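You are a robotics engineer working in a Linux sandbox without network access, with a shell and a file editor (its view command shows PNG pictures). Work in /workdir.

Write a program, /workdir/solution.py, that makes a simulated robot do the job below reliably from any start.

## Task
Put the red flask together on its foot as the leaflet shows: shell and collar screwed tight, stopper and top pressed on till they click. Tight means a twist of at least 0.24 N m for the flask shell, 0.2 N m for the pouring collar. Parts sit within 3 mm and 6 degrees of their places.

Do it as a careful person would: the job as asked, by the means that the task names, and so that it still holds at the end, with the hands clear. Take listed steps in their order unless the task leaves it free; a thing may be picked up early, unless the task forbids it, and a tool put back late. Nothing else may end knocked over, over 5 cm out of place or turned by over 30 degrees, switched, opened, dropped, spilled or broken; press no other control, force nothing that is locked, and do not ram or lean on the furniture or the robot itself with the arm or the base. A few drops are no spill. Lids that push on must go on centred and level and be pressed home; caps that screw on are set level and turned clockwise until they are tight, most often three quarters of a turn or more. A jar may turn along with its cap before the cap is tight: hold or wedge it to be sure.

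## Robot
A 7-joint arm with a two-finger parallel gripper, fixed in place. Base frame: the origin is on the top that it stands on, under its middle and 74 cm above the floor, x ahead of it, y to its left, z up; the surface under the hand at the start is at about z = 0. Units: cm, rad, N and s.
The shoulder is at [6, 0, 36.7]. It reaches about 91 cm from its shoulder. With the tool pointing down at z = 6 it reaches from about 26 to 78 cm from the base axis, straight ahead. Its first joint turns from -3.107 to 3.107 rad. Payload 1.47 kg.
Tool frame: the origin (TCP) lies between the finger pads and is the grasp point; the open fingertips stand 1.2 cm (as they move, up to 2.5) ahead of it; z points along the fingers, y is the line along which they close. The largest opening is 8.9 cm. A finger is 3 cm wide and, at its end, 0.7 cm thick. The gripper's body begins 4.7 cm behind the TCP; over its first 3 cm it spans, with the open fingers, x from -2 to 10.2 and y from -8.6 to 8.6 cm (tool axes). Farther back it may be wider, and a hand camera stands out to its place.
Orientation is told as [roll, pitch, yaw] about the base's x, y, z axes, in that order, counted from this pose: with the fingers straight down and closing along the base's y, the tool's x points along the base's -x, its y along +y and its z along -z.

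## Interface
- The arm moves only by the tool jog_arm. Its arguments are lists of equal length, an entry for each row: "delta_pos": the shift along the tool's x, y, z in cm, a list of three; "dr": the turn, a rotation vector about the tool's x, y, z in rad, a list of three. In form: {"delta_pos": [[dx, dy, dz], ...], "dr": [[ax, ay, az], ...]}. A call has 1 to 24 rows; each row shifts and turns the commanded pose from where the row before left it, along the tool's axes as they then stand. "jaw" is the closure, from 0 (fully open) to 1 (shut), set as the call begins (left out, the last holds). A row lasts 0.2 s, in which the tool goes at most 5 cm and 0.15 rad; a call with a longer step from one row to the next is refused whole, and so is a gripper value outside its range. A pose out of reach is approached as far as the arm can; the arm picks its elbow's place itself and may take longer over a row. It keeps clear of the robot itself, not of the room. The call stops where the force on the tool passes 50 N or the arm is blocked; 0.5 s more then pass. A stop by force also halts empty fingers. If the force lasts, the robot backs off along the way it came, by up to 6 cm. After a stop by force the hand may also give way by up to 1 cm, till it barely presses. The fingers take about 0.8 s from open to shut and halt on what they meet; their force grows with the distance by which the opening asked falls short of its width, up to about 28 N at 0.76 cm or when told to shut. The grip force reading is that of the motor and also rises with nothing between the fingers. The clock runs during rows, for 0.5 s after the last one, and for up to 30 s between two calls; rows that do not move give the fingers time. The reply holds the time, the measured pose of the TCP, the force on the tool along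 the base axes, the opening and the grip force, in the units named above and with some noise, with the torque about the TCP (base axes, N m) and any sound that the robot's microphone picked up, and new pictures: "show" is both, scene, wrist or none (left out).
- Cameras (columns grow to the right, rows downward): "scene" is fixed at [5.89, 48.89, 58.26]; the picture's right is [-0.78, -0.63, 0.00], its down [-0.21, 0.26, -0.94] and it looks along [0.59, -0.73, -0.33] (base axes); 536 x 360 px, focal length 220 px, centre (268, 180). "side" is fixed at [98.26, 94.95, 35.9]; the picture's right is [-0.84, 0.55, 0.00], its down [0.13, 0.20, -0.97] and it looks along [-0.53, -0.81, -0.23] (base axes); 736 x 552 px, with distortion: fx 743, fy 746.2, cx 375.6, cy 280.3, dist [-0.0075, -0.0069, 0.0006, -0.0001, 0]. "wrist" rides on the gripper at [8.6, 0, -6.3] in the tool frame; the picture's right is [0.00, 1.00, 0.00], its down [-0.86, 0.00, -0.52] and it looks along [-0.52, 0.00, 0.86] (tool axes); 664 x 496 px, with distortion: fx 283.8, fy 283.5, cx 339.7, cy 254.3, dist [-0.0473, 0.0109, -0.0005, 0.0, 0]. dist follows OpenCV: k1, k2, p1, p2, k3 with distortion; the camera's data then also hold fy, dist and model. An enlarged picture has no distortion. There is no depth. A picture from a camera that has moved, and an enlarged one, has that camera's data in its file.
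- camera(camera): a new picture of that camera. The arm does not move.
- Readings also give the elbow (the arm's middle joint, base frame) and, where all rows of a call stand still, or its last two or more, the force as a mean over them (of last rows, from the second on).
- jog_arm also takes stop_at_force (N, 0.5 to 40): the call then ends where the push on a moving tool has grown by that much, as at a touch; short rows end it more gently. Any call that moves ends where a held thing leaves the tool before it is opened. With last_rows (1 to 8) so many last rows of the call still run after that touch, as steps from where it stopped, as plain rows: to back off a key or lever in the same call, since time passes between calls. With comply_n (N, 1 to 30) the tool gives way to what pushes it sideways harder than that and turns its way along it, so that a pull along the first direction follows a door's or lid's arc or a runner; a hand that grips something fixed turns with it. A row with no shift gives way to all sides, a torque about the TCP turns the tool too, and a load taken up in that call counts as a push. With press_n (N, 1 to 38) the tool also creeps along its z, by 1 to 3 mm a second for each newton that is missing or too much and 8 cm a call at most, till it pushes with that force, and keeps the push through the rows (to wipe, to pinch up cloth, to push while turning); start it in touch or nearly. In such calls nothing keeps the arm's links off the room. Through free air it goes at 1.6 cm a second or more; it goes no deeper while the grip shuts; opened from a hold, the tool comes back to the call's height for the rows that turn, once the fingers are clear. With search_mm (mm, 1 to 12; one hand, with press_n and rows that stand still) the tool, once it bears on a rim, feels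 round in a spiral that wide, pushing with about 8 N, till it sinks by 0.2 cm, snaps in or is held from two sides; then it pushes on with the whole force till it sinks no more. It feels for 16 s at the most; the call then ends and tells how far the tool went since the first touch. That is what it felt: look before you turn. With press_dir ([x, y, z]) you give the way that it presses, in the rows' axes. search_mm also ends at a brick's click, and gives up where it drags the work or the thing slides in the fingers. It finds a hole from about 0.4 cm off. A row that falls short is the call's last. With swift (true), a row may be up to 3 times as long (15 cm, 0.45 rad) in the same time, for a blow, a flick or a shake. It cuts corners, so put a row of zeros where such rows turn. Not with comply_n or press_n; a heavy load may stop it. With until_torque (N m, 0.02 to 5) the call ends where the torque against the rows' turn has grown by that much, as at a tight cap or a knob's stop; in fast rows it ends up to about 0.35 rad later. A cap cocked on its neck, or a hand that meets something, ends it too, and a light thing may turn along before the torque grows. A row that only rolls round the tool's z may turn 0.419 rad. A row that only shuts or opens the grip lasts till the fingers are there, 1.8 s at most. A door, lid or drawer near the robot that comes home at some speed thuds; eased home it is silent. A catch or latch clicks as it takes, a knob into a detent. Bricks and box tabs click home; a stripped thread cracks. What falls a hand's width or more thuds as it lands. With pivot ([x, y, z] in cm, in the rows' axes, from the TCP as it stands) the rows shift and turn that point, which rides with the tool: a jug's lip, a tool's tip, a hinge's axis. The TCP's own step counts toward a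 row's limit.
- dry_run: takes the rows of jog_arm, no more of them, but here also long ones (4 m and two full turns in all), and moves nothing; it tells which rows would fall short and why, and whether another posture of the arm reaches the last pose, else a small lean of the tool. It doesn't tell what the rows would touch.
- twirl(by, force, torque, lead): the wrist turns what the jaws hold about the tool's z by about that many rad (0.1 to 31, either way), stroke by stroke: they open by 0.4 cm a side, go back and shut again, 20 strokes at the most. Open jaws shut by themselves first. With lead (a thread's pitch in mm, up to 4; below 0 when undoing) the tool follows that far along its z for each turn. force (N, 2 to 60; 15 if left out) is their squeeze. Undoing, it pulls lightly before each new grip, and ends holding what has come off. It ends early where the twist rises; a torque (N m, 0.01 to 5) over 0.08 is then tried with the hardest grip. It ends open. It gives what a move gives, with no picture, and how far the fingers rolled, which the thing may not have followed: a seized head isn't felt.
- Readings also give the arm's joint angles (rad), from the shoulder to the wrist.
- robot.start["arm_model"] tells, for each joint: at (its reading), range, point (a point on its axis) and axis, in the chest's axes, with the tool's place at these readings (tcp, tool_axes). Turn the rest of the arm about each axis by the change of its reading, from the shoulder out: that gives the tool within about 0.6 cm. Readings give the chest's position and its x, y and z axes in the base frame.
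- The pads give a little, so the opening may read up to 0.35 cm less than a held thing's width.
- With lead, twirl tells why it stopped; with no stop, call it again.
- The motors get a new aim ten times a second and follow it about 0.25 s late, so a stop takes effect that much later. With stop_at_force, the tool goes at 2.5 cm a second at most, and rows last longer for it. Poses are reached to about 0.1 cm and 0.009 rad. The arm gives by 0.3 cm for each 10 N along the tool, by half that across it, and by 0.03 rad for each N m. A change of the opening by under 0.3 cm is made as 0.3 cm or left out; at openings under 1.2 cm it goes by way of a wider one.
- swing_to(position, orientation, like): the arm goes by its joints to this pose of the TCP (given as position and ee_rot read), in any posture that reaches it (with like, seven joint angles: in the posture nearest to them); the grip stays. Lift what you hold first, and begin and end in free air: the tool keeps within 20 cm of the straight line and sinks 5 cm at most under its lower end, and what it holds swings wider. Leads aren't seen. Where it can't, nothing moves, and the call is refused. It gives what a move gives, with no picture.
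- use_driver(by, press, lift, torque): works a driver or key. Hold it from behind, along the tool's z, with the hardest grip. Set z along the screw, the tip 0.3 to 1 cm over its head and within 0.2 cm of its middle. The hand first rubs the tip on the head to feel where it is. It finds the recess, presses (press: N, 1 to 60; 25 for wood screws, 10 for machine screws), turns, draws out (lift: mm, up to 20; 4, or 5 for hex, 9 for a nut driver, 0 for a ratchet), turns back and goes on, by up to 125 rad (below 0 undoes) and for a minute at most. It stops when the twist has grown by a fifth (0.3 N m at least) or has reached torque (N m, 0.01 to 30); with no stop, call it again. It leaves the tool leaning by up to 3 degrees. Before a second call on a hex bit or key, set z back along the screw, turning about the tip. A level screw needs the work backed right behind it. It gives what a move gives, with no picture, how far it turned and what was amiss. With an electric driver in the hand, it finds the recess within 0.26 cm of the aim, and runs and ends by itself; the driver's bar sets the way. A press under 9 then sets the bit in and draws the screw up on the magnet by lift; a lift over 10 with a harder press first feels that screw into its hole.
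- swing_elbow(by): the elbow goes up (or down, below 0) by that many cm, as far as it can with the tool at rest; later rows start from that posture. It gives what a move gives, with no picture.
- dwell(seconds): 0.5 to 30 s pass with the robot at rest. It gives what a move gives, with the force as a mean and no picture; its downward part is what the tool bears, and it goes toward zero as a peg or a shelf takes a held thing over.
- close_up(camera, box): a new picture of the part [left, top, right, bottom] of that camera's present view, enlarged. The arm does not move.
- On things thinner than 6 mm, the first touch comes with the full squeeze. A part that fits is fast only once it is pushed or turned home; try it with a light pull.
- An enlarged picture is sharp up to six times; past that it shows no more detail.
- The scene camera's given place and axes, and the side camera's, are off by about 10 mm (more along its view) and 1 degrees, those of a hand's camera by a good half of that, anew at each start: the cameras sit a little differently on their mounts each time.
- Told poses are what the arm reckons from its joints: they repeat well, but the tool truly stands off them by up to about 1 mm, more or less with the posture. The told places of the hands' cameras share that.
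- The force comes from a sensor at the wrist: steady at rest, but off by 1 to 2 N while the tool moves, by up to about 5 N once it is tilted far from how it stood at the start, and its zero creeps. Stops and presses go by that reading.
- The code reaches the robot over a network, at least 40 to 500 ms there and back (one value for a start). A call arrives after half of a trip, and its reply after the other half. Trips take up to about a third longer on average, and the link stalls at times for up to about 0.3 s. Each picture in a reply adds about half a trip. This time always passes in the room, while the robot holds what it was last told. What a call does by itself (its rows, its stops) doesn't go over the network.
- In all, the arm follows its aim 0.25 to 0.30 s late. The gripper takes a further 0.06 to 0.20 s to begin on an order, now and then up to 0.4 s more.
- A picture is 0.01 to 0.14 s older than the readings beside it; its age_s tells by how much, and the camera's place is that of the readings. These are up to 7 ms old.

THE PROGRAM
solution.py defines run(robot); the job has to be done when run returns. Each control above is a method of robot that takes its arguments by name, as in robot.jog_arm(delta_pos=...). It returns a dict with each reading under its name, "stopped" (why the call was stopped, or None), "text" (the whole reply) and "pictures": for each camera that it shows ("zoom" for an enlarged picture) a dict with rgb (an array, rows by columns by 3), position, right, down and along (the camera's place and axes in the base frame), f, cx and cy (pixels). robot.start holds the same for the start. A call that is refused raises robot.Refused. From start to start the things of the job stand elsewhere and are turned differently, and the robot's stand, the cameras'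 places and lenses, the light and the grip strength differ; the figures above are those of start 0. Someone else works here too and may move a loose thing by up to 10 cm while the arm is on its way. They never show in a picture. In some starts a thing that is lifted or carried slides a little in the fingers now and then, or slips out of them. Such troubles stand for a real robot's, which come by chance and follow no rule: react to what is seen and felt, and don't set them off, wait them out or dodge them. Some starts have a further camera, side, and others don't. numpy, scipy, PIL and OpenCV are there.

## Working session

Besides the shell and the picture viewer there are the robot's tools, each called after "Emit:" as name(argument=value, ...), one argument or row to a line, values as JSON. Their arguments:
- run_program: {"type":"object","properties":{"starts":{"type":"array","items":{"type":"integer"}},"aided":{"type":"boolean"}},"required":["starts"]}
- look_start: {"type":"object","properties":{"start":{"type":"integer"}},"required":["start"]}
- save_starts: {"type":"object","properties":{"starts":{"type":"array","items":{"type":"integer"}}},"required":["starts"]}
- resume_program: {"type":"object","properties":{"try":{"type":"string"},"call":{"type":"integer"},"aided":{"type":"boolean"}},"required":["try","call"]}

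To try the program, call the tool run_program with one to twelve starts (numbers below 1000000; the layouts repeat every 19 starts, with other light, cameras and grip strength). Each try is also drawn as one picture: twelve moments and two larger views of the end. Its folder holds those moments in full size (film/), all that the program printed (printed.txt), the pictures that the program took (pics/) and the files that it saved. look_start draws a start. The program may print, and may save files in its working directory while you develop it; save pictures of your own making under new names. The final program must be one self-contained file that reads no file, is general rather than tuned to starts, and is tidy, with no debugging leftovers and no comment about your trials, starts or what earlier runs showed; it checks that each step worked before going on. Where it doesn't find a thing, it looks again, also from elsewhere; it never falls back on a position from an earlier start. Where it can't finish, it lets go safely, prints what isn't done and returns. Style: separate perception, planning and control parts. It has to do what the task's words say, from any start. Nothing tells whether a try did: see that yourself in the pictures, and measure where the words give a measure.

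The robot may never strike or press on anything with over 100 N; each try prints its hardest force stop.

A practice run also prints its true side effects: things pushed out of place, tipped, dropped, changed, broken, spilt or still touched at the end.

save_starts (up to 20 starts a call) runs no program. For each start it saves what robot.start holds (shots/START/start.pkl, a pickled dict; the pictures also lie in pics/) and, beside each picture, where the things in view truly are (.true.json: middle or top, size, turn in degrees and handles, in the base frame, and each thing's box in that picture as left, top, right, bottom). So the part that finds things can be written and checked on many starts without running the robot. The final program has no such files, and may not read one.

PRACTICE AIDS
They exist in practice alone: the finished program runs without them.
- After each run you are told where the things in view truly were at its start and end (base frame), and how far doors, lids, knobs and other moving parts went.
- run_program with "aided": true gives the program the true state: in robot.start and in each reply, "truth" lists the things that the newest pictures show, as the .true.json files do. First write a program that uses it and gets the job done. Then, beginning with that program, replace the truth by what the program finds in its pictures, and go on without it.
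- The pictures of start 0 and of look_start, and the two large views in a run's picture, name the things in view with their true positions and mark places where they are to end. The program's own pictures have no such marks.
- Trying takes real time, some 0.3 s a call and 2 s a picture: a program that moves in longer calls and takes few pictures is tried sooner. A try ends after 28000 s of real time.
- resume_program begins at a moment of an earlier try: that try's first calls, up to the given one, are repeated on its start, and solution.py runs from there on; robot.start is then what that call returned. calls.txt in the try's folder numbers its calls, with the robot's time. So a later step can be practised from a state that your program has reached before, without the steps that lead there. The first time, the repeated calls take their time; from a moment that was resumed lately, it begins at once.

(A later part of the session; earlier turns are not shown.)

```bash
cd /workdir && cat src/d_planning.py src/e_control.py
```

```text
# ======================================================================================
# Planning
# ======================================================================================

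TOOL_DOWN = np.diag([-1.0, 1.0, -1.0])
SHOULDER = np.array([6.0, 0.0, 36.7])
WRIST_LIMIT = 2.9


def tool_at(yaw):
    """The tool's axes with the fingers down and the camera looking towards heading(yaw)."""
    return turn(yaw * Z) @ TOOL_DOWN


def swing_between(a, b):
    """The rotation vector of the shortest turn from one direction to another."""
    return unit(np.cross(a, b)) * angle_between(a, b)


def lean_and_yaw(tool):
    lean = swing_between(-Z, tool[:, 2])
    camera_side = turn(-lean) @ tool[:, 0]
    return lean, np.arctan2(-camera_side[1], -camera_side[0])


def bearing(point):
    return np.arctan2(point[1] - SHOULDER[1], point[0] - SHOULDER[0])


def wrist_angle(tcp, tool):
    """About where the last joint stands at a pose, with the elbow up."""
    return wrap(bearing(tcp) - np.pi - lean_and_yaw(tool)[1])


def hand_points(opening):
    """Points over the fingers, knuckles, body, camera and wrist, in the tool's axes."""
    half, tip = opening / 2, finger_reach(opening)
    boxes = [((-1.5, 1.5), (half, half + 0.8), (tip - 1.5, tip)),
             ((-1.5, 1.5), (half, half + 1.6), (tip - 4.5, tip - 2.0)),
             ((-2.0, 2.0), (half, half + 4.2), (-9.0, tip - 4.7)),
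             ((-3.8, 3.8), (0.0, 6.2), (-16.0, -6.5)),
             ((-6.0, -3.8), (0.0, 2.8), (-14.0, -8.5)),
             ((6.5, 11.0), (0.0, 2.6), (-9.0, -4.7)),
             ((-5.5, 5.5), (0.0, 5.5), (-26.0, -17.0))]
    points = np.concatenate([
        np.stack(np.meshgrid(*[np.linspace(a, b, int((b - a) / 2.2) + 2) for a, b in box]), -1)
        .reshape(-1, 3) for box in boxes])
    return np.concatenate([points, points * [1, -1, 1]])


class Bench:
    """What is known to be where: the board, its fittings, the loose parts and the flask so far."""

    def __init__(self, foot, back):
        self.flask, self.loose, self.peg = {FOOT: foot}, {}, None
        self.back, self.along = back, np.cross(Z, back)
        self.yaw = np.arctan2(back[1], back[0])

    @property
    def middle(self):
        return self.flask[FOOT].base

    def others(self, shape):
        return [item for item in {**self.flask, **self.loose}.items() if item[0] is not shape]

    def on_board(self, points, margin=0.0):
        offset = points - self.middle
        return ((np.abs(offset @ self.along) < BOARD_HALF_LENGTH + margin)
                & (np.abs(offset @ self.back) < BOARD_HALF_WIDTH + margin))

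    def ground(self, points):
        """Height of the board or table under points. The leaflet may lean anywhere behind."""
        behind = (points - self.middle) @ self.back - BOARD_HALF_WIDTH
        return np.maximum(self.middle[2] - BOARD_THICKNESS * ~self.on_board(points, 0.5),
                          np.minimum(1.5 * behind, 27.0))

    def obstacles(self, points, ignored=()):
        """For each thing on the board: the points' level distance from it, and its top."""
        rounds = [(self.middle, self.middle, 5.8, self.middle[2] + 1.0)]
        if self.peg is not None:
            rounds.append((self.peg, self.peg, 1.9, self.middle[2] + 1.3))
        for shape, pose in self.others(None):
            if shape not in ignored:
                rounds.append((pose.base, pose.at(shape.height), shape.radius,
                               shape.hull(pose)[:, 2].max()))
        for a, b, radius, top in rounds:
            offset, length = (points - a)[:, :2], (b - a)[:2]
            along = np.clip(offset @ length / max(length @ length, 1e-6), 0, 1)
            yield np.linalg.norm(offset - np.outer(along, length), axis=1) - radius, top

    def headroom(self, points, margin, ignored=()):
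        """How far the points can sink before one meets something within a level margin of it."""
        floor = self.ground(points)
        for distance, top in self.obstacles(points, ignored):
            floor = np.maximum(floor, np.where(distance < margin, top, -np.inf))
        return (points[:, 2] - floor).min()

    def elbow_room(self, points, ignored=()):
        """The least level distance from the points to a thing as high as they are, up to 2.5."""
        room = 2.5 if (points[:, 2] > self.ground(points) + 0.05).all() else -2.5
        for distance, top in self.obstacles(points, ignored):
            room = distance[points[:, 2] < top + 0.15].min(initial=room)
        return room

    def free_spot(self, shape):
        """The place on the board, in easy reach, that is farthest from everything else."""
        spots = np.array([self.middle + u * self.along + v * self.back
                          for u in range(-26, 27, 2) for v in range(-8, 3, 2)])
        room = np.min([distance - 0.3 * min(top - self.middle[2], 15)
                       for distance, top in self.obstacles(spots, [shape])], axis=0)
        reach = np.linalg.norm((spots - SHOULDER)[:, :2], axis=1)
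        return spots[np.argmax(np.minimum(room, 10) - 0.5 * np.maximum(np.abs(reach - 47) - 8, 0))]


def grasp_pose(shape, pose, yaw):
    """The TCP and the tool's axes that take a part from its upper end."""
    handling = HANDLING[shape]
    tool = turn(swing_between(Z, pose.axis)) @ tool_at(yaw)
    return pose.at(handling.tips + finger_reach(handling.width)), tool


def best_yaw(bench, tcp_and_tool, opening, ignored, liked):
    """The yaw near the liked one that leaves the hand most room, and that room."""
    options = []
    for yaw in liked + np.arange(-8, 8) * np.pi / 8:
        tcp, tool = tcp_and_tool(yaw)
        if abs(wrist_angle(tcp, tool)) < WRIST_LIMIT:
            room = bench.elbow_room(tcp + hand_points(opening) @ tool.T, ignored)
            options.append((room - 0.4 * abs(yaw - liked), wrap(yaw), room))
    return max(options)[1:]


def route(bench, start, goal, wrist, body, lowest, stride, ignored=()):
    """Waypoints from one (tcp, tool) to another, no higher than the things between them ask.

    body holds the points that travel, in the tool's axes; wrist is the last joint's angle.
    """
    (from_lean, from_yaw), (to_lean, to_yaw) = lean_and_yaw(start[1]), lean_and_yaw(goal[1])
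    unturned = wrist + wrap(bearing(goal[0]) - bearing(start[0]))
    spin = min(wrap(to_yaw - from_yaw) + np.array([0, -2, 2]) * np.pi,
               key=lambda a: abs(a) + 100 * max(abs(unturned - a) - WRIST_LIMIT, 0))
    count = int(max(level_gap(start[0], goal[0]) / stride,
                    (abs(spin) + np.linalg.norm(to_lean - from_lean)) / 0.135)) + 1
    stations = [(start[0] + (goal[0] - start[0]) * f,
                 turn(from_lean + (to_lean - from_lean) * f) @ tool_at(from_yaw + spin * f))
                for f in np.linspace(0, 1, count + 1)]
    needed = np.array([tcp[2] + 1.2 - bench.headroom(tcp + body @ tool.T, 1 + stride / 2, ignored)
                       for tcp, tool in stations])
    legs = np.maximum(np.maximum(needed[1:], needed[:-1]), lowest)
    legs = np.minimum(np.maximum.accumulate(np.maximum(legs, start[0][2])),
                      np.maximum.accumulate(np.maximum(legs, goal[0][2])[::-1])[::-1])
    waypoints = []
    for height, before, after in zip(legs, stations, stations[1:]):
        waypoints += [(at_height(tcp, height), tool) for tcp, tool in (before, after)]
    return waypoints + [goal]


# ======================================================================================
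# Control
# ======================================================================================

class Mishap(Exception):
    """A step went wrong in a way that another try may mend."""


class Stuck(Exception):
    """The job cannot go on."""


class Arm:
    """Moves the arm and the fingers, and keeps the newest readings."""
    WIDEST = 8.9

    def __init__(self, robot):
        self.robot, self.clicks, self.carrying = robot, 0, False
        self._read(robot.start)
        self._aim_here()

    def _read(self, reply):
        self.tcp = np.array(reply['position'], float)
        self.tool = Rotation.from_euler('xyz', reply['ee_rot']).as_matrix() @ TOOL_DOWN
        self.force = np.array(reply.get('mean force', reply['ft_force']), float)
        self.torque = np.array(reply['wrist_torque'], float)
        self.opening, self.squeeze = reply['width'], reply['gripper_force']
        self.joints = reply['joint angles']
        self.clicks += any(sound in str(reply.get('heard')) for sound in ('snap', 'click'))
        return reply

    def _aim_here(self):
        self.aim_tcp, self.aim_tool = self.tcp, self.tool

    @property
    def yaw(self):
        return lean_and_yaw(self.aim_tool)[1]

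    def _jog(self, poses, **options):
        """Run one row to each pose. Returns why the arm stopped early, or None."""
        for first in range(0, len(poses), 24):
            origin, shifts, turns = self.aim_tcp, [], []
            for tcp, tool in poses[first:first + 24]:
                shifts.append((self.aim_tool.T @ (tcp - self.aim_tcp)).tolist())
                turns.append(Rotation.from_matrix(self.aim_tool.T @ tool).as_rotvec().tolist())
                self.aim_tcp, self.aim_tool = tcp, tool
            reply = self._read(self.robot.jog_arm(delta_pos=shifts, dr=turns, **options))
            stopped = reply['stopped']
            if stopped and "row's line" in reply['text']:
                line = unit(self.aim_tcp - origin)
                self.aim_tcp = origin + line * ((self.tcp - origin) @ line)
            elif stopped or 'press_n' in options:
                self._aim_here()
            if stopped and 'left the tool' in stopped and self.carrying:
                raise Mishap('it slipped out of the fingers')
            if stopped:
                return stopped
        return None

    def _rows(self, waypoints, stride):
        rows, tcp, tool = [], self.aim_tcp, self.aim_tool
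        for goal, goal_tool in waypoints:
            spin = Rotation.from_matrix(tool.T @ goal_tool).as_rotvec()
            count = int(max(np.linalg.norm(goal - tcp) / stride, np.linalg.norm(spin) / 0.14) + 0.99)
            rows += [(tcp + (goal - tcp) * k / count, tool @ turn(spin * k / count))
                     for k in range(1, count + 1)]
            tcp, tool = rows[-1] if rows else (tcp, tool)
        return rows

    def follow(self, waypoints, stride=4.0):
        """Move through free air, by at most stride in a row."""
        stopped = self._jog(self._rows(waypoints, stride))
        if stopped and 'left the tool' in stopped:
            stopped = self._jog(self._rows(waypoints[-1:], stride))
        if stopped or np.linalg.norm(self.tcp - self.aim_tcp) > 1.0:
            self._aim_here()
            raise Mishap(f'the arm did not get there ({stopped or "out of reach"})')

    def move(self, tcp, tool=None, stride=4.0):
        self.follow([(tcp, self.aim_tool if tool is None else tool)], stride)

    def rise(self, by, stride=2.0):
        self.move(self.aim_tcp + by * Z, stride=stride)

    def move_exactly(self, tcp, tool):
        """Move, and take out what the arm stands off its aim."""
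        self.move(tcp, tool, stride=1.5)
        if np.linalg.norm(self.tcp - tcp) > 0.08 or np.abs(self.tool - tool).max() > 0.012:
            self._aim_here()
            self.move(tcp, tool)

    def feel(self, tcp, force=3.0, stride=0.5):
        """Move until something is touched. Returns whether that happened."""
        return self._jog(self._rows([(tcp, self.aim_tool)], stride), stop_at_force=force) is not None

    def push(self, shift, spin=0.0):
        """One small step in contact, with a roll about the fingers."""
        return self._jog([(self.aim_tcp + shift, self.aim_tool @ turn(spin * Z))])

    def roll(self, angle, rate=0.4, **options):
        count = int(abs(angle) / rate) + 1
        return self._jog([(self.aim_tcp, self.aim_tool @ turn(angle * k / count * Z))
                          for k in range(1, count + 1)], **options)

    def wait(self, seconds=0.5):
        self._read(self.robot.dwell(seconds=seconds))

    def open_to(self, opening):
        closure = float(np.clip(1 - opening / self.WIDEST, 0, 1))
        self._read(self.robot.jog_arm(delta_pos=[[0, 0, 0]], dr=[[0, 0, 0]], jaw=closure))

    def twirl(self, angle, torque):
        """Screw down what is between the fingers. Returns whether the twist rose to the torque."""
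        reply = self._read(self.robot.twirl(by=angle, force=25, torque=torque, lead=3))
        self._aim_here()
        return 'twist' in (reply['stopped'] or '')

    def feel_for_hole(self, radius):
        self._jog([(self.aim_tcp, self.aim_tool)] * 2, press_n=4, search_mm=10 * radius)

    @property
    def twisted(self):
        """Whether the elbow has swung aside, where joints come near their limits."""
        return max(abs(self.joints[2]), abs(self.joints[4])) > 0.9

    def untwist(self, tcp, yaw):
        """Go to a high pose in free air, and take the elbow-up posture there."""
        tool = tool_at(yaw)
        wrist = wrist_angle(tcp, tool)
        self.move(at_height(self.tcp, tcp[2]))
        self.move(tcp, tool_at(self.yaw))
        self.roll(wrist + 0.3 - self.joints[6])
        self._read(self.robot.swing_to(position=tcp.tolist(), orientation=[0, 0, float(yaw)],
                                       like=[bearing(tcp), -0.2, 0, 2.2, 0, 1.2, wrist]))
        self.aim_tcp, self.aim_tool = tcp, tool
```

```bash
cd /workdir && cat src/f_job.py; cat dev/hooks.py dev/build.sh dev/exp.sh dev/L.sh
```

```text
LOOKOUTS = [np.array(place, float) for place in ((46, 5, 36), (40, 28, 36), (40, -22, 36), (60, 0, 34))]
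TRAVEL_HEIGHT = 23.0


def level_slides(span, depth=0.15):
    return [(X, span), (Y, span), (Z, depth)]


def any_tilt(span):
    return [(X, span), (Y, span)]


class Job:
    """The steps of the job, each checked before the next."""

    def __init__(self, robot):
        self.arm = Arm(robot)
        self.eyes = Eyes(robot, self.arm)
        self.bench = None
        self.held = None      # the part in the fingers and its pose in the tool's axes
        self.done = []

    # ---- getting about

    def travel(self, tcp, tool, ignored=()):
        arm = self.arm
        body, lowest, stride = hand_points(arm.opening), TRAVEL_HEIGHT, 4.0
        if self.held:
            shape, pose = self.held
            body, lowest, stride = np.vstack([body, shape.hull(pose), pose.base]), 0.0, 2.0
        arm.follow(route(self.bench, (arm.aim_tcp, arm.aim_tool), (tcp, tool), arm.joints[6], body,
                         lowest, stride, ignored), stride + 0.05)

    def yaw_for(self, tcp, opening, ignored=(), liked=None):
        return best_yaw(self.bench, lambda yaw: (tcp, tool_at(yaw)), opening, ignored,
                        self.bench.yaw if liked is None else liked)[0]

    def hover(self, tcp):
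        self.travel(tcp, tool_at(self.yaw_for(tcp, self.arm.opening)))

    def untwist(self):
        self.arm.untwist(LOOKOUTS[0], bearing(LOOKOUTS[0]) - 0.9)

    # ---- finding things

    def find_foot(self):
        for lookout in LOOKOUTS:
            self.arm.move(lookout, tool_at(bearing(lookout) - 0.9))
            view = self.eyes.wide()
            guess = Pose(at_height(lookout, BOARD_THICKNESS))
            for candidate in search([view], FOOT, guess, 33, 0.0, count=3):
                foot = self.eyes.measure(FOOT, candidate.pose, level_slides(1.0, 1.5))
                if foot:
                    return Bench(foot, board_direction([view], foot.base))
        raise Stuck('the foot was not found')

    def sight_foot(self, pose, span):
        view = self.eyes.close_up(FOOT, pose, span)
        fit = fit_pose(view, FOOT, pose, level_slides(span, span))
        fit = fit_pose(view, FOOT, fit.pose, level_slides(0.4, 0.8))
        return [Sighting(view, fit.pose)] if fit.support > Eyes.SURE else []

    def survey(self):
        """Find the foot, learn from it how the camera sits, and find the parts."""
        arm = self.arm
        self.untwist()
        self.bench = bench = self.find_foot()
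        self.hover(bench.middle + 20 * Z)
        sightings = []
        for quarter in range(4):
            if quarter:
                arm.roll(-np.sign(wrist) * np.pi / 2)
            else:
                wrist = arm.joints[6]
            sightings += self.sight_foot(bench.flask[FOOT], 2.5)
        if len(sightings) < 3:
            raise Stuck('the foot could not be measured')
        arm.roll(wrist - arm.joints[6])
        foot, _ = calibrate(self.eyes.mount, sightings, at_height(bench.middle, BOARD_THICKNESS))
        bench.flask[FOOT] = foot
        views = self.look_over(bench.middle)
        for shape in (SHELL, LINER, TOP, COLLAR, SEAL, CUSHION, STOPPER):
            self.find(shape, views)
        self.hover(foot.at(7))
        sightings += self.sight_foot(foot, 0.8)
        arm.open_to(0)
        if not arm.feel(foot.at(1.2), force=2, stride=0.2):
            raise Stuck('the foot was not where it was seen')
        underside = arm.tcp[2] - finger_reach(arm.opening) - FOOT_FLOOR
        arm.rise(5)
        bench.flask[FOOT], misfit = calibrate(self.eyes.mount, sightings, at_height(foot.base, underside))
        bench.loose = {shape: pose.moved((underside - foot.base[2]) * Z)
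                       for shape, pose in bench.loose.items()}

    def look_over(self, place, height=30.0):
        """Wide views of a place from both sides and from over it."""
        self.arm.open_to(Arm.WIDEST)
        views = []
        for offset in (-14, 14, 0):
            self.hover(at_height(place + offset * self.bench.along - 2 * self.bench.back,
                                 self.bench.middle[2] + height))
            views.append(self.eyes.wide())
        return views

    def find(self, shape, views):
        bench = self.bench
        lift = PEG_LUG_HEIGHT if shape is SEAL and bench.peg is None else 0.0
        others = bench.others(shape)
        for candidate in search(views, shape, Pose(bench.middle + lift * Z), 36, 0.2, count=12):
            if any(level_gap(candidate.pose.base, pose.base) < other.radius + shape.radius - 1
                   for other, pose in others):
                continue
            pose = self.eyes.measure(shape, candidate.pose, level_slides(2.5, 0.1), others=others)
            if pose:
                bench.loose[shape] = pose
                return
        raise Stuck(f'the {shape.name} was not found')

    # ---- taking and setting down

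    def held_pose(self):
        return self.held[1].moved(self.arm.tcp, self.arm.tool)

    def check_hold(self):
        """Measure how the part sits in the fingers."""
        arm, shape = self.arm, self.held[0]
        x, y, z = arm.tool.T
        model = shape.squeezed(y, arm.opening) if shape in (CUSHION, SEAL) else shape
        pose = self.eyes.measure(model, self.held_pose(), [(x, 0.7), (y, 0.15), (z, 0.9)],
                                 [(y, 0.1), (x, 0.02)], self.bench.others(shape))
        if not pose:
            raise Mishap('it is not seen in the fingers')
        self.held = shape, pose.moved(-arm.tool.T @ arm.tcp, arm.tool.T)

    def straddle(self, shape, pose, yaw):
        """Bring the open fingers down round a part, centred on it. Returns its pose."""
        arm = self.arm
        for hovering in (True, False):
            pose = self.eyes.measure(shape, pose, level_slides(0.8 if hovering else 0.4),
                                     others=self.bench.others(shape))
            if not pose:
                raise Mishap('it is no longer where it was')
            tcp, tool = grasp_pose(shape, pose, yaw)
            if hovering:
                arm.move_exactly(at_height(tcp, arm.aim_tcp[2]), tool)
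                if arm.feel(at_height(arm.aim_tcp, tcp[2]), force=4):
                    raise Mishap('the fingers met something')
            elif level_gap(tcp, arm.tcp) > 0.06:
                arm.move(arm.aim_tcp + at_height(tcp - arm.tcp, 0))
        return pose

    def pinch_seal(self):
        """Close on the soft ring so lightly and evenly that it stays free on its peg."""
        arm, ask = self.arm, HANDLING[SEAL].ask
        arm.wait()
        unloaded = arm.force
        for _ in range(6):
            arm.open_to(ask)
            if abs(arm.opening - ask) < 0.05:
                break
            arm.open_to(ask + 0.6)
        for _ in range(6):
            arm.wait()
            sideways = (arm.force - unloaded) @ arm.tool[:, 1]
            if abs(sideways) < 0.15:
                break
            arm.push(0.05 * np.sign(sideways) * arm.tool[:, 1])

    def pick(self, shape):
        arm, bench, handling = self.arm, self.bench, HANDLING[shape]
        if shape not in bench.loose:
            self.find(shape, self.look_over(bench.middle))
        pose = bench.loose[shape]
        if shape is SEAL and bench.peg is None:
            bench.peg = pose.base
        opening = min(handling.width + 2.0, Arm.WIDEST)
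        yaw, room = best_yaw(bench, lambda a: grasp_pose(shape, pose, a), opening, [shape], bench.yaw)
        arm.open_to(opening)
        self.travel(pose.at(shape.height + 4.5), tool_at(yaw))
        bench.loose[shape] = pose = self.straddle(shape, pose, yaw)
        if shape is SEAL:
            self.pinch_seal()
        else:
            arm.open_to(handling.ask)
        if abs(arm.opening - handling.width) > 0.4:
            raise Mishap('the fingers did not close on it')
        del bench.loose[shape]
        arm.carrying = True
        self.held = shape, pose.moved(-arm.tool.T @ arm.tcp, arm.tool.T)
        arm.follow([(arm.aim_tcp + 0.15 * k * Z, arm.aim_tool) for k in (1, 2, 3, 4, 5, 8, 12)], 1)
        self.check_hold()

    def carrying_pose(self, base, yaw):
        """The TCP and the tool's axes that hold the part upright with its underside at base."""
        pose = self.held[1]
        tool = turn(swing_between(tool_at(yaw) @ pose.axis, Z)) @ tool_at(yaw)
        return base - tool @ pose.base, tool

    def release(self, by=1.2):
        self.arm.open_to(min(self.arm.opening + by, Arm.WIDEST))
        self.held, self.arm.carrying = None, False

    def flask_top(self):
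        return max(pose.at(shape.height)[2] for shape, pose in self.bench.flask.items())

    def aim_for(self, shape):
        """The middle of what the part goes into or onto."""
        base, height = {CUSHION: (FOOT, 1.0), LINER: (CUSHION, 1.8), SEAL: (LINER, 13.7),
                        SHELL: (FOOT, 2.2), COLLAR: (SHELL, 14.8), STOPPER: (COLLAR, 2.6),
                        TOP: (COLLAR, 2.0)}[shape]
        return self.bench.flask[base].at(height)

    def hold_over(self, place, yaw):
        """Bring the held part's underside to a place, upright."""
        goal = place
        for _ in range(3):
            self.arm.move(*self.carrying_pose(goal, yaw), stride=1.0)
            miss = at_height(place - self.held_pose().base, 0)
            if np.linalg.norm(miss) < 0.08:
                break
            goal = goal + 0.6 * miss

    def lower(self, shape):
        """Lower the held part till it rests. Returns whether it went in far enough."""
        arm, handling, floor = self.arm, HANDLING[shape], self.bench.middle[2]
        lowest = {CUSHION: 0.3, SEAL: 14.3}.get(shape, handling.seat - 0.5)
        arm.feel(arm.aim_tcp + (floor + lowest - self.held_pose().base[2]) * Z,
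                 force=2 if shape is SEAL else 3, stride=0.5 if shape is SHELL else 0.25)
        if shape is not CUSHION and self.held_pose().base[2] > floor + handling.rest:
            self.check_hold()
        return shape is CUSHION or self.held_pose().base[2] < floor + handling.rest

    def set_on(self, shape):
        """Carry the held part to the flask, lower it till it rests there, and let go."""
        arm, bench, handling = self.arm, self.bench, HANDLING[shape]
        aim, floor = self.aim_for(shape), bench.middle[2]
        above = at_height(aim, self.flask_top() + 1.3)
        yaw, _ = best_yaw(bench, lambda a: self.carrying_pose(at_height(aim, floor + handling.rest), a),
                          arm.opening + 1.2, bench.flask, bench.yaw)
        self.travel(*self.carrying_pose(above, yaw))
        self.check_hold()
        height = self.flask_top() + 0.4
        for _ in range(8):
            self.hold_over(at_height(aim, height), yaw)
            if self.lower(shape):
                break
            height, yaw = self.held_pose().base[2] + 0.35, yaw + 0.07
            arm.rise(0.35)
        else:
            raise Mishap('it does not go into its place')
        pose = self.held_pose()
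        if shape is CUSHION:
            pose = Pose(at_height(pose.base, floor + handling.seat))
        self.release(0.9 if shape in (CUSHION, SEAL) else 1.5)
        arm.move(at_height(arm.aim_tcp, pose.at(shape.height + 3.8)[2]), tool_at(yaw), stride=1.5)
        self.see_on_flask(shape, pose)

    def see_on_flask(self, shape, guess, depth=0.6):
        pose = self.eyes.measure(shape, guess, level_slides(0.4, depth),
                                 any_tilt(0.15 if shape.height < 5 else 0.03), self.bench.others(shape))
        if not pose:
            raise Stuck(f'the {shape.name} is not seen on the flask')
        self.bench.flask[shape] = pose
        return pose

    def is_home(self, shape):
        """Look from just over the flask whether the part sits in its place."""
        arm, bench = self.arm, self.bench
        home = Pose(at_height(bench.flask[shape].base, bench.middle[2] + HANDLING[shape].seat))
        arm.move(at_height(home.base, max(self.flask_top(), home.at(shape.height)[2]) + 3.8), stride=1.5)
        pose = self.see_on_flask(shape, home)
        return abs(pose.base[2] - home.base[2]) < 0.17 and pose.tilt < 0.06

    # ---- fastening

    def press(self, over, limit, lowest=-np.inf):
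        """Press straight down with the fingertips, till a click, a force or a height."""
        arm = self.arm
        arm.move_exactly(at_height(over, arm.aim_tcp[2]), tool_at(arm.yaw))
        arm.wait()
        unloaded, clicks = arm.force, arm.clicks
        if not arm.feel(at_height(arm.aim_tcp, over[2] - 0.5), force=2, stride=0.3):
            raise Mishap('the fingers found nothing to press')
        touch = arm.aim_tcp
        for _ in range(30):
            load = arm.force - unloaded
            if arm.clicks > clicks or load[2] > limit or arm.tcp[2] < lowest:
                break
            arm.push(at_height(0.7 * (over - arm.tcp) + 0.012 * load, -0.2))
        arm.move(at_height(touch, arm.tcp[2] + 0.1), stride=0.4)
        arm.rise(1.5, stride=0.5)
        return arm.clicks > clicks

    def seat_cushion(self):
        """Press the cushion down by its floor, drawing it to the middle of the foot."""
        arm, bench = self.arm, self.bench
        arm.open_to(0)
        floor = bench.flask[CUSHION].at(CUSHION_FLOOR)
        arm.move_exactly(at_height(floor, arm.aim_tcp[2]), tool_at(arm.yaw))
        arm.feel(at_height(arm.aim_tcp, floor[2] + finger_reach(0) - 0.6), force=2, stride=0.25)
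        if level_gap(floor, bench.middle) > 0.15:
            arm.feel(at_height(bench.middle + 0.3 * (bench.middle - floor), arm.aim_tcp[2] - 0.1), 6, 0.1)
            arm.feel(arm.aim_tcp - 0.8 * Z, force=3, stride=0.2)
        arm.rise(2.5, stride=1.0)
        arm.open_to(6.0)

    def seat_seal(self):
        arm, bench = self.arm, self.bench
        arm.open_to(3.8)
        seat = bench.middle[2] + HANDLING[SEAL].seat + SEAL.height + finger_reach(arm.opening)
        self.press(self.aim_for(SEAL), 24, seat - 0.15)

    def screw(self, shape, torque):
        arm, bench, handling = self.arm, self.bench, HANDLING[shape]
        pose = bench.flask[shape]
        arm.open_to(handling.width + 1.6)
        arm.roll(-2.6 - arm.joints[6])
        tcp, tool = grasp_pose(shape, Pose(at_height(self.aim_for(shape), pose.base[2])), arm.yaw)
        arm.move_exactly(at_height(tcp, arm.aim_tcp[2]), tool)
        arm.feel(at_height(arm.aim_tcp, tcp[2] + 0.1))
        arm.open_to(handling.ask)
        arm.roll(5.2, 0.3, press_n=4, until_torque=0.15)
        for _ in range(3):
            if arm.twirl(20, torque):
                break
        arm.move_exactly(at_height(tcp, arm.aim_tcp[2]), tool_at(arm.yaw))
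        if arm.joints[6] > 1.5:
            arm.roll(-2.0)
        arm.wait()
        unloaded = arm.torque[2]
        arm.open_to(handling.ask)
        for _ in range(40):
            twist = arm.torque[2] - unloaded
            if twist >= torque:
                break
            arm.push(0 * Z, 0.02 if twist < 0.04 else 0.006)
        self.release(1.6)
        arm.rise(shape.height - handling.tips + 1.5)
        arm.roll(wrist_angle(arm.tcp, tool_at(self.yaw_for(arm.tcp, arm.opening))) - arm.joints[6])
        if twist < torque:
            raise Mishap('it did not get tight')

    def snap(self, shape, opening):
        arm = self.arm
        arm.open_to(opening)
        if not self.press(self.aim_for(shape), 42):
            raise Mishap('no click was heard')
        arm.open_to(7.0)

    def fasten(self, shape):
        if shape is CUSHION:
            self.seat_cushion()
        elif shape is SEAL:
            self.seat_seal()
        elif shape in (SHELL, COLLAR):
            self.screw(shape, 0.36 if shape is SHELL else 0.31)
        elif shape in (STOPPER, TOP):
            self.snap(shape, 1.0 if shape is STOPPER else 2.5)

    def install(self, shape):
        for _ in range(5):
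            try:
                if shape not in self.bench.flask:
                    if self.arm.twisted:
                        self.untwist()
                    self.pick(shape)
                    self.set_on(shape)
                self.fasten(shape)
                if self.is_home(shape):
                    self.done.append(shape)
                    return
            except Mishap as mishap:
                print(f'{shape.name}: {mishap}; trying again')
                self.release()
                self.bench.loose.pop(shape, None)
                self.arm.move(at_height(self.arm.aim_tcp, max(self.arm.aim_tcp[2] + 3, TRAVEL_HEIGHT)))
        raise Stuck(f'the {shape.name} could not be fitted')


def run(robot):
    job = Job(robot)
    try:
        job.survey()
        for shape in HANDLING:
            job.install(shape)
        job.arm.rise(8)
        print('The flask is assembled.')
    except (Stuck, Mishap, robot.Refused) as reason:
        print(f'Not done: {", ".join(s.name for s in HANDLING if s not in job.done)} ({reason}).')


# ---------------------------------------------------------------- dev hooks (not in the final file)
import time as _time, pickle as _pickle, traceback as _tb
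_TRUE={'foot':'flask foot','cushion':'rubber cushion','liner':'glass liner','seal':'neck seal','shell':'flask shell','collar':'pouring collar','stopper':'flask stopper','top':'flask top'}
class _Spy:
    def __init__(s,robot):
        s.r=robot; s.start=robot.start; s.Refused=robot.Refused; s.n=0; s.f=open('log.txt','w'); s.truth={}; s.clock=0
    def log(s,*a): print(*a,file=s.f,flush=True)
    def __getattr__(s,name):
        fn=getattr(s.r,name)
        def call(**kw):
            s.n+=1
            try: r=fn(**kw)
            except s.Refused as e: s.log(s.n,name,'REFUSED',e,str(kw)[:300]); raise
            for t in r.get('truth',[]): s.truth[t['name']]=t
            k={a:b for a,b in kw.items() if a not in('delta_pos','dr','camera')}
            if 'delta_pos' in kw: k['n']=len(kw['delta_pos'])
            k=' '.join(f'{a}={np.round(b,2).tolist() if not isinstance(b,str) else b}' for a,b in k.items())
            if 'position' in r and 'ee_rot' in r:
                s.clock=r['clock']
                extra=[l[:110] for l in r['text'].split('\n') if l.split(':')[0] not in('clock','position','ee_rot','ft_force','wrist_torque','width','gripper_force','joint angles','elbow','chest position','chest axes',"joints allow a turn about the tool's z of",'truth','mean force')]
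                extra=['TOUCH' if 'changed by as much' in l else l for l in extra]
                s.log(f"{s.n} {name[:5]} {k} t={r['clock']} p={r['position']} e={r['ee_rot']} F={r['ft_force']} Tz={r['wrist_torque'][2]} w={r['width']} g={r['gripper_force']} j7={r['joint angles'][6]}".replace(', ',','),*extra)
            elif name=='dry_run': s.log(s.n,name,r['text'][:200].replace('\n',' | '))
            return r
        return call
_run=run
def run(robot):
    global fit_pose,search,print
    spy=_Spy(robot); fit0=fit_pose; search0=search; fits=[]; t0=_time.process_time()
    def fit_pose(v,shape,pose,slides,tilts=(),others=()):
        f=fit0(v,shape,pose,slides,tilts,others)
        t=spy.truth.get(_TRUE.get(shape.name)); mid=f.pose.at(shape.height/2)
        err='' if not t else 'err %s tilt %s'%(np.round(mid-t['centre'],2).tolist(),t['tilt'])
        spy.log(f'   FIT@{spy.n} {shape.name} {f.support:.2f} base {np.round(f.pose.base,2).tolist()} axis {np.round(f.pose.axis,3).tolist()} moved {np.round(v.tool.T@(f.pose.base-pose.base),2).tolist()} {err}')
        im=v.rgb.copy(); P,_=shape.edges(f.pose,v.eye,0.3); P=P[v.shows(P,others)]
        for u in v.project(P): cv2.circle(im,(int(u[0]*16),int(u[1]*16)),20,(0,255,0) if f.support>0.5 else (255,0,255),-1,cv2.LINE_AA,4)
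        cv2.putText(im,f'{spy.n} {shape.name} {f.support:.2f}',(5,30),0,1,(0,0,255),2)
        cv2.imwrite(f'fit_{spy.n:03d}_{len(fits):03d}.jpg',im[...,::-1],[1,80])
        fits.append(dict(n=spy.n,shape=shape.name,support=f.support,guess=(pose.base,pose.axis),pose=(f.pose.base,f.pose.axis),slides=slides,tilts=tilts,others=[(a.name,b.base,b.axis) for a,b in others],tcp=v.tcp,tool=v.tool,w=v.opening,error=v.mount.error.copy(),eye=v.told_eye,focal=v.focal,centre=v.centre,truth=t))
        return f
    def search(views,shape,*a,**k):
        F=search0(views,shape,*a,**k); spy.log('   SEARCH',shape.name,[(round(f.support,2),*np.round(f.pose.base[:2],1).tolist()) for f in F[:5]]); return F
    for name in ('survey','install','pick','set_on','fasten','is_home','find','stand_up','let_go'):
        if not hasattr(Job,name): continue
        def wrap_(fn,name=name):
            def w(self,*a,**k):
                spy.log('==',name,*[getattr(x,'name','') for x in a],f'(call {spy.n})')
                try: r=fn(self,*a,**k)
                except (Mishap,Stuck) as e: spy.log('!!',name,repr(e)); raise
                if name=='survey': spy.log('   MOUNT',np.round(self.eyes.mount.error,3),'foot',self.bench.middle,'back',self.bench.back)
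                if name=='is_home': spy.log('   HOME',r)
                return r
            return w
        setattr(Job,name,wrap_(getattr(Job,name)))
    try: _run(spy)
    finally: _pickle.dump(fits,open('fits.pkl','wb')); spy.log('cpu',_time.process_time()-t0)
#!/bin/bash
# build.sh [dev|final]
cd /workdir && cat src/*.py > dev/lib.py
[ "$1" = dev ] && cat dev/lib.py dev/hooks.py > solution.py
[ "$1" = final ] && cp dev/lib.py solution.py
python3 -m py_compile dev/lib.py
#!/bin/bash
# exp.sh file : solution.py = lib + experiment
cd /workdir; cat src/*.py > dev/lib.py; cat dev/lib.py - $1 > solution.py <<'P'

def T(robot,*names):
    for t in robot.camera(camera='wrist')['truth']:
        if any(n in t['name'] for n in names): print('   ',t['name'],t['centre'],t['foot_top_z'],t['tilt'],t['yaw'])
def S(a,tag=''): print(tag,np.round(a.tcp,2),np.round(a.force,1),np.round(a.torque,2),a.opening,a.squeeze)
P
#!/bin/bash
# L.sh run from-pattern [lines]
d=$(ls -d /workdir/runs/$1* | tail -1); awk -v p="$2" '$0~p{f=1} f' $d/log.txt | head -${3:-60} | sed 's/jog_a //; s/stop_at_force/saf/; s/ Tz=-\?0.0[01]\? / /; s/, /,/g; s/ t=[0-9.]*//' | cut -c1-${4:-190}
```

```bash
cd /workdir && cat src/a_head.py src/b_shapes.py src/b_shapes2.py; ls runs | tail -30; ls start0 start0/pics
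```

```text
"""Assemble the red flask on its foot: cushion, liner, seal, shell, collar, stopper, top.

The file has four parts: the shapes of the things, perception (finding and measuring them with
the wrist camera), planning (grasps and paths) and control (arm motions and the job's steps).
Units are cm, rad, N and N m; places are in the robot's base frame.
"""
from copy import copy
from dataclasses import dataclass, field
from functools import cached_property

import cv2
import numpy as np
from scipy import ndimage
from scipy.optimize import least_squares
from scipy.spatial.transform import Rotation

X, Y, Z = np.eye(3)


def unit(v):
    return v / np.maximum(np.linalg.norm(v, axis=-1, keepdims=True), 1e-9)


def turn(rotvec):
    return Rotation.from_rotvec(rotvec).as_matrix()


def angle_between(a, b):
    return float(np.arccos(np.clip(unit(a) @ unit(b), -1, 1)))


def wrap(angle):
    return (angle + np.pi) % (2 * np.pi) - np.pi


def heading(angle):
    return np.array([np.cos(angle), np.sin(angle), 0.0])


def level_gap(a, b):
    return float(np.hypot(a[0] - b[0], a[1] - b[1]))


def at_height(point, z):
    return np.array([point[0], point[1], z], float)


# ======================================================================================
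# Shapes
# ======================================================================================

@dataclass(frozen=True)
class Pose:
    """Where a turned part is: the middle of its underside, and its axis from there to its top."""
    base: np.ndarray
    axis: np.ndarray = field(default_factory=Z.copy)

    def at(self, height):
        return self.base + height * self.axis

    def moved(self, shift, rotation=np.eye(3), pivot=np.zeros(3)):
        return Pose(pivot + rotation @ (self.base - pivot) + shift, rotation @ self.axis)

    @property
    def tilt(self):
        return angle_between(self.axis, Z)


class Lathe:
    """A turned part. The outline is its half section as (radius, height), counter-clockwise."""
    CELL = 0.02

    def __init__(self, name, outline, rings):
        self.name = name
        self.outline = np.array(outline, float)
        self.rings = np.array(rings, float)
        self.radius, self.height = self.outline.max(0)
        self.squash = np.zeros((3, 3))
        sides = np.diff(self.outline, axis=0)
        self.bends = [(corner, sides[k:k + 2]) for k, corner in enumerate(outline[1:-1])
                      if corner not in rings and sides[k:k + 2, 1].max() > 0]
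        corners = np.round(self.outline / self.CELL).astype(np.int32) + [0, 2]
        solid = np.zeros(corners.max(0)[::-1] + 3, np.uint8)
        cv2.fillPoly(solid, [corners], 1)
        self.solid = cv2.erode(solid, np.ones((5, 5), np.uint8)) > 0

    def squeezed(self, direction, width):
        """The same part, pressed oval to this width along a direction."""
        oval = copy(self)
        oval.squash = np.outer(direction, direction) * max(1 - width / 2 / self.radius, 0)
        return oval

    def hull(self, pose, margin=0.0):
        """Points round both ends of the part, a margin outside it."""
        first = unit(np.cross(pose.axis, [0.3, 0.5, 0.1]))
        a = np.arange(16)[:, None] * np.pi / 8
        rim = (self.radius + margin) * (np.cos(a) * first + np.sin(a) * np.cross(pose.axis, first))
        return np.concatenate([pose.at(0) + rim, pose.at(self.height) + rim])

    def contains(self, pose, points):
        offset = points - pose.base
        z = offset @ pose.axis
        r = np.sqrt(np.maximum(np.einsum('...i,...i', offset, offset) - z * z, 0))
        rows, columns = self.solid.shape
        return self.solid[np.clip(z / self.CELL + 2.5, 0, rows - 1).astype(int),
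                          np.minimum(r / self.CELL + 0.5, columns - 1).astype(int)]

    def hides(self, pose, points, eye):
        """Which of the points this part covers, seen from the eye."""
        reach = np.hypot(self.radius, self.height / 2)
        rays = unit(eye - points)
        nearest = np.einsum('ni,ni->n', pose.at(self.height / 2) - points, rays)
        steps = np.maximum(nearest[:, None] + np.arange(-reach, reach, 0.09), 0)
        return self.contains(pose, points[:, None] + steps[..., None] * rays[:, None]).any(1)

    def edges(self, pose, eye, spacing):
        """Points on the rings and side contours that the eye sees, and the edge's way at each."""
        eye_z = (eye - pose.base) @ pose.axis
        outward = eye - pose.at(eye_z) + 1e-6 * np.array([0.3, 0.5, 0.7])
        eye_r = np.linalg.norm(outward)
        side = unit(np.cross(pose.axis, outward))
        frame = np.array([np.cross(side, pose.axis), side, pose.axis])
        points, ways = [], []

        def ring(r, z, shown=lambda cosine: cosine > -2):
            count = max(12, int(2 * np.pi * r / spacing))
            a = (np.arange(count) + 0.5) * 2 * np.pi / count
            a = a[shown(np.cos(a))]
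            points.append(np.stack([r * np.cos(a), r * np.sin(a), np.full(len(a), z)], 1))
            ways.append(np.stack([-np.sin(a), np.cos(a), np.zeros(len(a))], 1))

        for r, z in self.rings:
            ring(r, z)
        for (r, z), slopes in self.bends:
            ring(r, z, lambda cosine: np.logical_xor(
                *[dz * (eye_r * cosine - r) > dr * (eye_z - z) for dr, dz in slopes]))
        for (r0, z0), (r1, z1) in zip(self.outline, self.outline[1:]):
            count = int(np.hypot(r1 - r0, z1 - z0) / spacing + 0.3)
            if z1 - z0 < 0.05 or count == 0:
                continue
            cosine = (r0 + (r1 - r0) / (z1 - z0) * (eye_z - z0)) / eye_r
            if abs(cosine) >= 1:
                continue
            for sine in np.sqrt(1 - cosine ** 2) * np.array([1, -1]):
                a, b = np.array([[r0 * cosine, r0 * sine, z0], [r1 * cosine, r1 * sine, z1]])
                points.append(a + np.outer((np.arange(count) + 0.5) / count, b - a))
                ways.append(np.tile(unit(b - a), (count, 1)))
        points, ways = pose.base + np.concatenate(points) @ frame, np.concatenate(ways) @ frame
        seen = ~self.hides(pose, points, eye)
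        return (points - (points - pose.base) @ self.squash)[seen], ways[seen]


FOOT = Lathe('foot',
             [(0, 0), (4.05, 0), (4.05, 0.8), (3.37, 1.0), (3.37, 2.07), (3.25, 2.2), (3.04, 2.2),
              (3.04, 0.5), (2.7, 0.5), (2.7, 1.1), (2.5, 1.1), (2.35, 0.95), (2.35, 0.5), (0, 0.5)],
             [(3.37, 2.07), (3.25, 2.2), (3.04, 2.2), (2.7, 1.1), (2.5, 1.1), (2.35, 0.95),
              (2.35, 0.5)])
CUSHION = Lathe('cushion',
                [(0, 0), (2.2, 0), (2.29, 0.1), (2.29, 1.8), (2.1, 1.8), (1.94, 1.65), (1.94, 0.5),
                 (0, 0.5)],
                [(2.29, 0.1), (2.29, 1.8), (2.1, 1.8), (1.94, 1.65), (1.94, 0.5)])
LINER = Lathe('liner',
              [(0, 0), (1.77, 0), (1.85, 1.5), (2.37, 1.5), (2.66, 2.1), (2.79, 2.8), (2.79, 10.3),
               (2.61, 11.3), (2.15, 12.2), (1.7, 12.2), (1.7, 13.55), (1.55, 13.7), (1.3, 13.7),
               (1.3, 9), (0, 9)],
              [(1.77, 0), (2.15, 12.2), (1.7, 13.55), (1.55, 13.7), (1.3, 13.7)])
SEAL = Lathe('seal',
             [(1.75, 0.1), (1.85, 0), (2.25, 0), (2.25, 0.6), (1.85, 0.6), (1.75, 0.5)],
             [(1.75, 0.1), (2.25, 0), (2.25, 0.6), (1.85, 0.6)])
SHELL = Lathe('shell',
              [(3.4, 0), (3.67, 0), (3.67, 10.8), (2.68, 13.2), (2.14, 13.2), (2.14, 14.69),
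               (2.04, 14.8), (1.76, 14.8), (1.76, 12.8), (3.4, 10.4)],
              [(3.67, 0), (3.67, 10.8), (2.68, 13.2), (2.14, 14.69), (2.04, 14.8), (1.76, 14.8)]
              + [(3.69, z) for z in (2.3, 4.8, 8.85, 9.2)])
COLLAR = Lathe('collar',
               [(2.2, 0), (3.0, 0), (3.0, 0.4), (2.55, 0.4), (2.55, 1.9), (2.45, 2.0), (1.9, 2.0),
                (1.9, 2.6), (1.55, 2.6), (1.35, 2.4), (1.35, 1.6), (2.2, 1.6)],
               [(3.0, 0), (3.0, 0.4), (2.55, 1.9), (2.45, 2.0), (1.9, 2.0), (1.9, 2.6), (1.55, 2.6),
                (1.35, 2.4)])
STOPPER = Lathe('stopper',
                [(0, 0), (1.1, 0), (1.29, 0.2), (1.29, 2.0), (1.7, 2.0), (1.7, 3.4), (1.5, 3.6),
                 (0, 3.6)],
                [(1.29, 0.2), (1.7, 2.0), (1.7, 3.4), (1.5, 3.6)])
TOP = Lathe('top',
            [(2.7, 0), (2.96, 0), (2.96, 4.6), (2.76, 4.8), (0, 4.8), (0, 4.5), (2.7, 4.5)],
            [(2.96, 0), (2.96, 4.6), (2.76, 4.8)])

BOARD_HALF_LENGTH, BOARD_HALF_WIDTH, BOARD_THICKNESS = 34.0, 14.0, 2.4
FOOT_FLOOR = CUSHION_FLOOR = 0.5
PEG_LUG_HEIGHT = 1.0


@dataclass(frozen=True)
class Handling:
    """How a part is held and where it goes. Heights on the flask count from the foot's underside."""
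    width: float   # of the part, where the fingers take it
    tips: float    # height of the fingertips over its underside
    ask: float     # opening asked for the grip
    rest: float    # highest that its underside lies when it has been set on properly
    seat: float    # height of its underside when it is home


HANDLING = {
    CUSHION: Handling(width=4.58, tips=0.95, ask=4.3, rest=1.0, seat=0.5),
    LINER: Handling(width=5.58, tips=7.8, ask=5.0, rest=1.3, seat=1.0),
    SEAL: Handling(width=4.5, tips=-0.6, ask=4.41, rest=14.9, seat=13.2),
    SHELL: Handling(width=4.28, tips=13.35, ask=0.0, rest=2.15, seat=1.0),
    COLLAR: Handling(width=5.1, tips=0.7, ask=0.0, rest=15.4, seat=14.2),
    STOPPER: Handling(width=3.4, tips=1.95, ask=0.0, rest=15.4, seat=14.9),
    TOP: Handling(width=5.92, tips=1.8, ask=0.0, rest=15.2, seat=14.7),
}

016_start9
017_start10
017_start24
017_start25
017_start3
017_start34
017_start36
017_start37
017_start7
018_start3
019_start3
020_start3
021_start3
022_start3
023_start3
024_start3
025_start38
025_start39
025_start40
025_start41
025_start42
025_start43
025_start44
025_start45
025_start46
025_start47
025_start48
025_start49
026_start43
027_start38
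start0:
pics

start0/pics:
000_scene.json
000_scene.png
000_side.json
000_side.png
000_wrist.json
000_wrist.png
```

View /workdir/start0/pics/000_side.png

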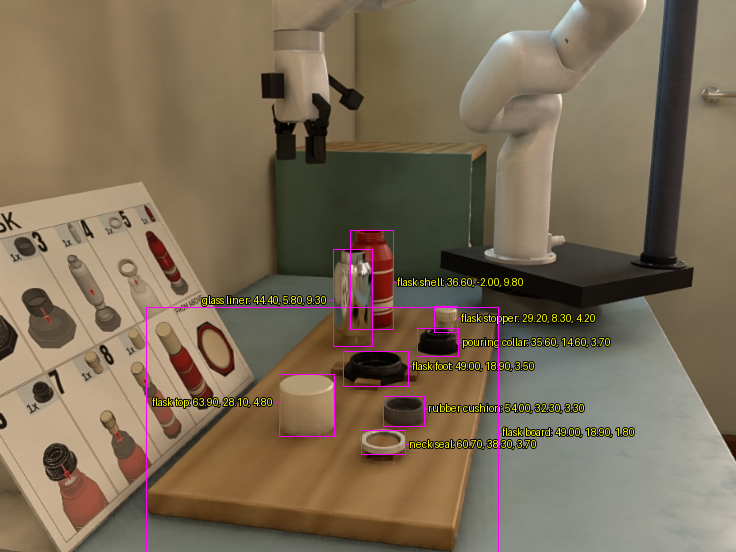

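View /workdir/start0/pics/000_scene.png

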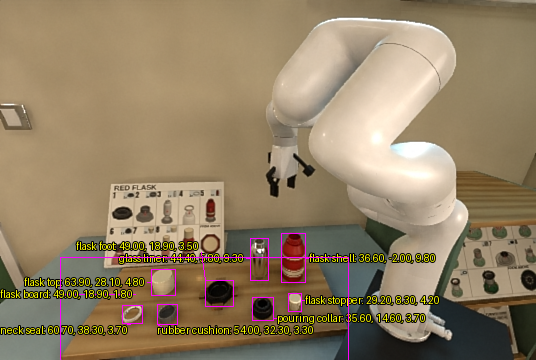

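```bash
cd /workdir && ls runs | tr '\n' ' '; echo; grep -l "left the tool" runs/*/printed.txt runs/*/log.txt runs/*/calls.txt 2>/dev/null; grep -h "left the tool" runs/*/printed.txt runs/*/log.txt 2>/dev/null | cut -c1-330 | head -20; ls runs/025_start38 | head -5; cat runs/025_start38/calls.txt | head -5
```

```text
002_start8 003_start3 004_start3 005_start3 006_start3 007_start3 008_start3 009_start3 010_start3 011_start3 012_start3 013_start3 014_start0 014_start1 014_start2 014_start4 014_start5 014_start6 015_start0 015_start1 015_start16 016_start0 016_start1 016_start10 016_start11 016_start12 016_start13 016_start14 016_start2 016_start4 016_start7 016_start8 016_start9 017_start10 017_start24 017_start25 017_start3 017_start34 017_start36 017_start37 017_start7 018_start3 019_start3 020_start3 021_start3 022_start3 023_start3 024_start3 025_start38 025_start39 025_start40 025_start41 025_start42 025_start43 025_start44 025_start45 025_start46 025_start47 025_start48 025_start49 026_start43 027_start38 
runs/006_start3/printed.txt
runs/016_start14/printed.txt
runs/023_start3/log.txt
runs/024_start3/log.txt
runs/025_start39/log.txt
runs/025_start40/log.txt
runs/025_start41/log.txt
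runs/025_start42/log.txt
runs/025_start44/log.txt
runs/025_start45/log.txt
runs/025_start47/log.txt
[25] lift: t=23.5 p=[67.68, 31.16, 6.27] e=[0.002, -0.002, -0.78] F=[0.4, 0.0, -0.2] T=[-0.02, 0.07, 0.0] w=3.81 g=1.1 j7=-1.925 ['stopped in row 1: the held thing left the tool; the commanded pose is now the measured one']
[179] EVENT: t=383.8 p=[55.92, 19.24, 28.13] e=[-0.005, -0.002, -0.791] F=[-0.1, -0.8, 0.1] T=[0.11, -0.02, 0.02] w=0.0 g=16.9 j7=-1.974 ['heard: thud', 'stopped in row 6: the held thing left the tool; the commanded pose is now the measured one']
119 jog_a n=3 t=172.1 p=[55.88,11.85,18.6] e=[0.01,-0.007,-0.765] F=[0.3,0.3,0.8] Tz=0.0 w=3.75 g=0.2 j7=-2.058 stopped in row 3: the held thing left the tool; the commanded pose is now the measured one
119 jog_a n=3 t=171.5 p=[55.82,11.92,18.63] e=[0.011,-0.009,-0.768] F=[0.9,0.3,0.7] Tz=0.01 w=3.75 g=0.4 j7=-2.051 stopped in row 3: the held thing left the tool; the commanded pose is now the measured one
116 jog_a n=4 t=154.5 p=[48.83,18.85,18.61] e=[0.003,0.004,-0.785] F=[0.1,0.2,1.2] Tz=0.02 w=3.74 g=0.0 j7=-1.838 stopped in row 4: the held thing left the tool; the commanded pose is now the measured one
120 jog_a n=5 t=199.7 p=[48.87,18.87,18.61] e=[0.005,0.002,-0.787] F=[0.2,0.4,1.1] Tz=0.0 w=3.76 g=0.3 j7=-1.827 stopped in row 5: the held thing left the tool; the commanded pose is now the measured one
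132 jog_a n=5 t=196.8 p=[56.15,11.72,18.68] e=[0.003,0.0,-0.782] F=[0.6,0.6,1.9] Tz=-0.01 w=3.68 g=0.4 j7=-2.059 stopped in row 5: the held thing left the tool; the commanded pose is now the measured one
115 jog_a n=5 t=184.0 p=[52.56,8.24,18.62] e=[0.003,0.0,-0.782] F=[0.3,0.2,1.6] Tz=0.0 w=3.71 g=0.6 j7=-2.114 stopped in row 5: the held thing left the tool; the commanded pose is now the measured one
260 jog_a n=5 t=558.0 p=[52.52,8.21,24.4] e=[-0.002,0.002,-0.784] F=[-0.3,-0.4,-0.1] Tz=0.02 w=2.5 g=0.0 j7=-2.161 stopped in row 5: the held thing left the tool; the commanded pose is now the measured one
113 jog_a n=4 t=184.2 p=[45.54,8.19,18.73] e=[0.002,-0.003,-0.787] F=[0.9,0.3,2.1] Tz=0.01 w=3.61 g=1.4 j7=-2.136 stopped in row 4: the held thing left the tool; the commanded pose is now the measured one
118 jog_a n=5 t=151.1 p=[56.1,11.62,18.66] e=[0.003,-0.002,-0.768] F=[0.7,0.5,1.2] Tz=-0.01 w=3.73 g=0.2 j7=-2.056 stopped in row 5: the held thing left the tool; the commanded pose is now the measured one
137 jog_a n=4 t=205.0 p=[48.82,4.54,18.59] e=[0.0,0.003,-0.787] F=[0.4,0.3,1.8] Tz=0.0 w=3.76 g=0.6 j7=-2.206 stopped in row 4: the held thing left the tool; the commanded pose is now the measured one
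calls.txt
film
film.png
fit_006_000.jpg
fit_008_001.jpg
1 1.2 s jog_arm
2 4.7 s jog_arm
3 6.7 s jog_arm
4 8.0 s swing_to
5 8.2 s camera
```

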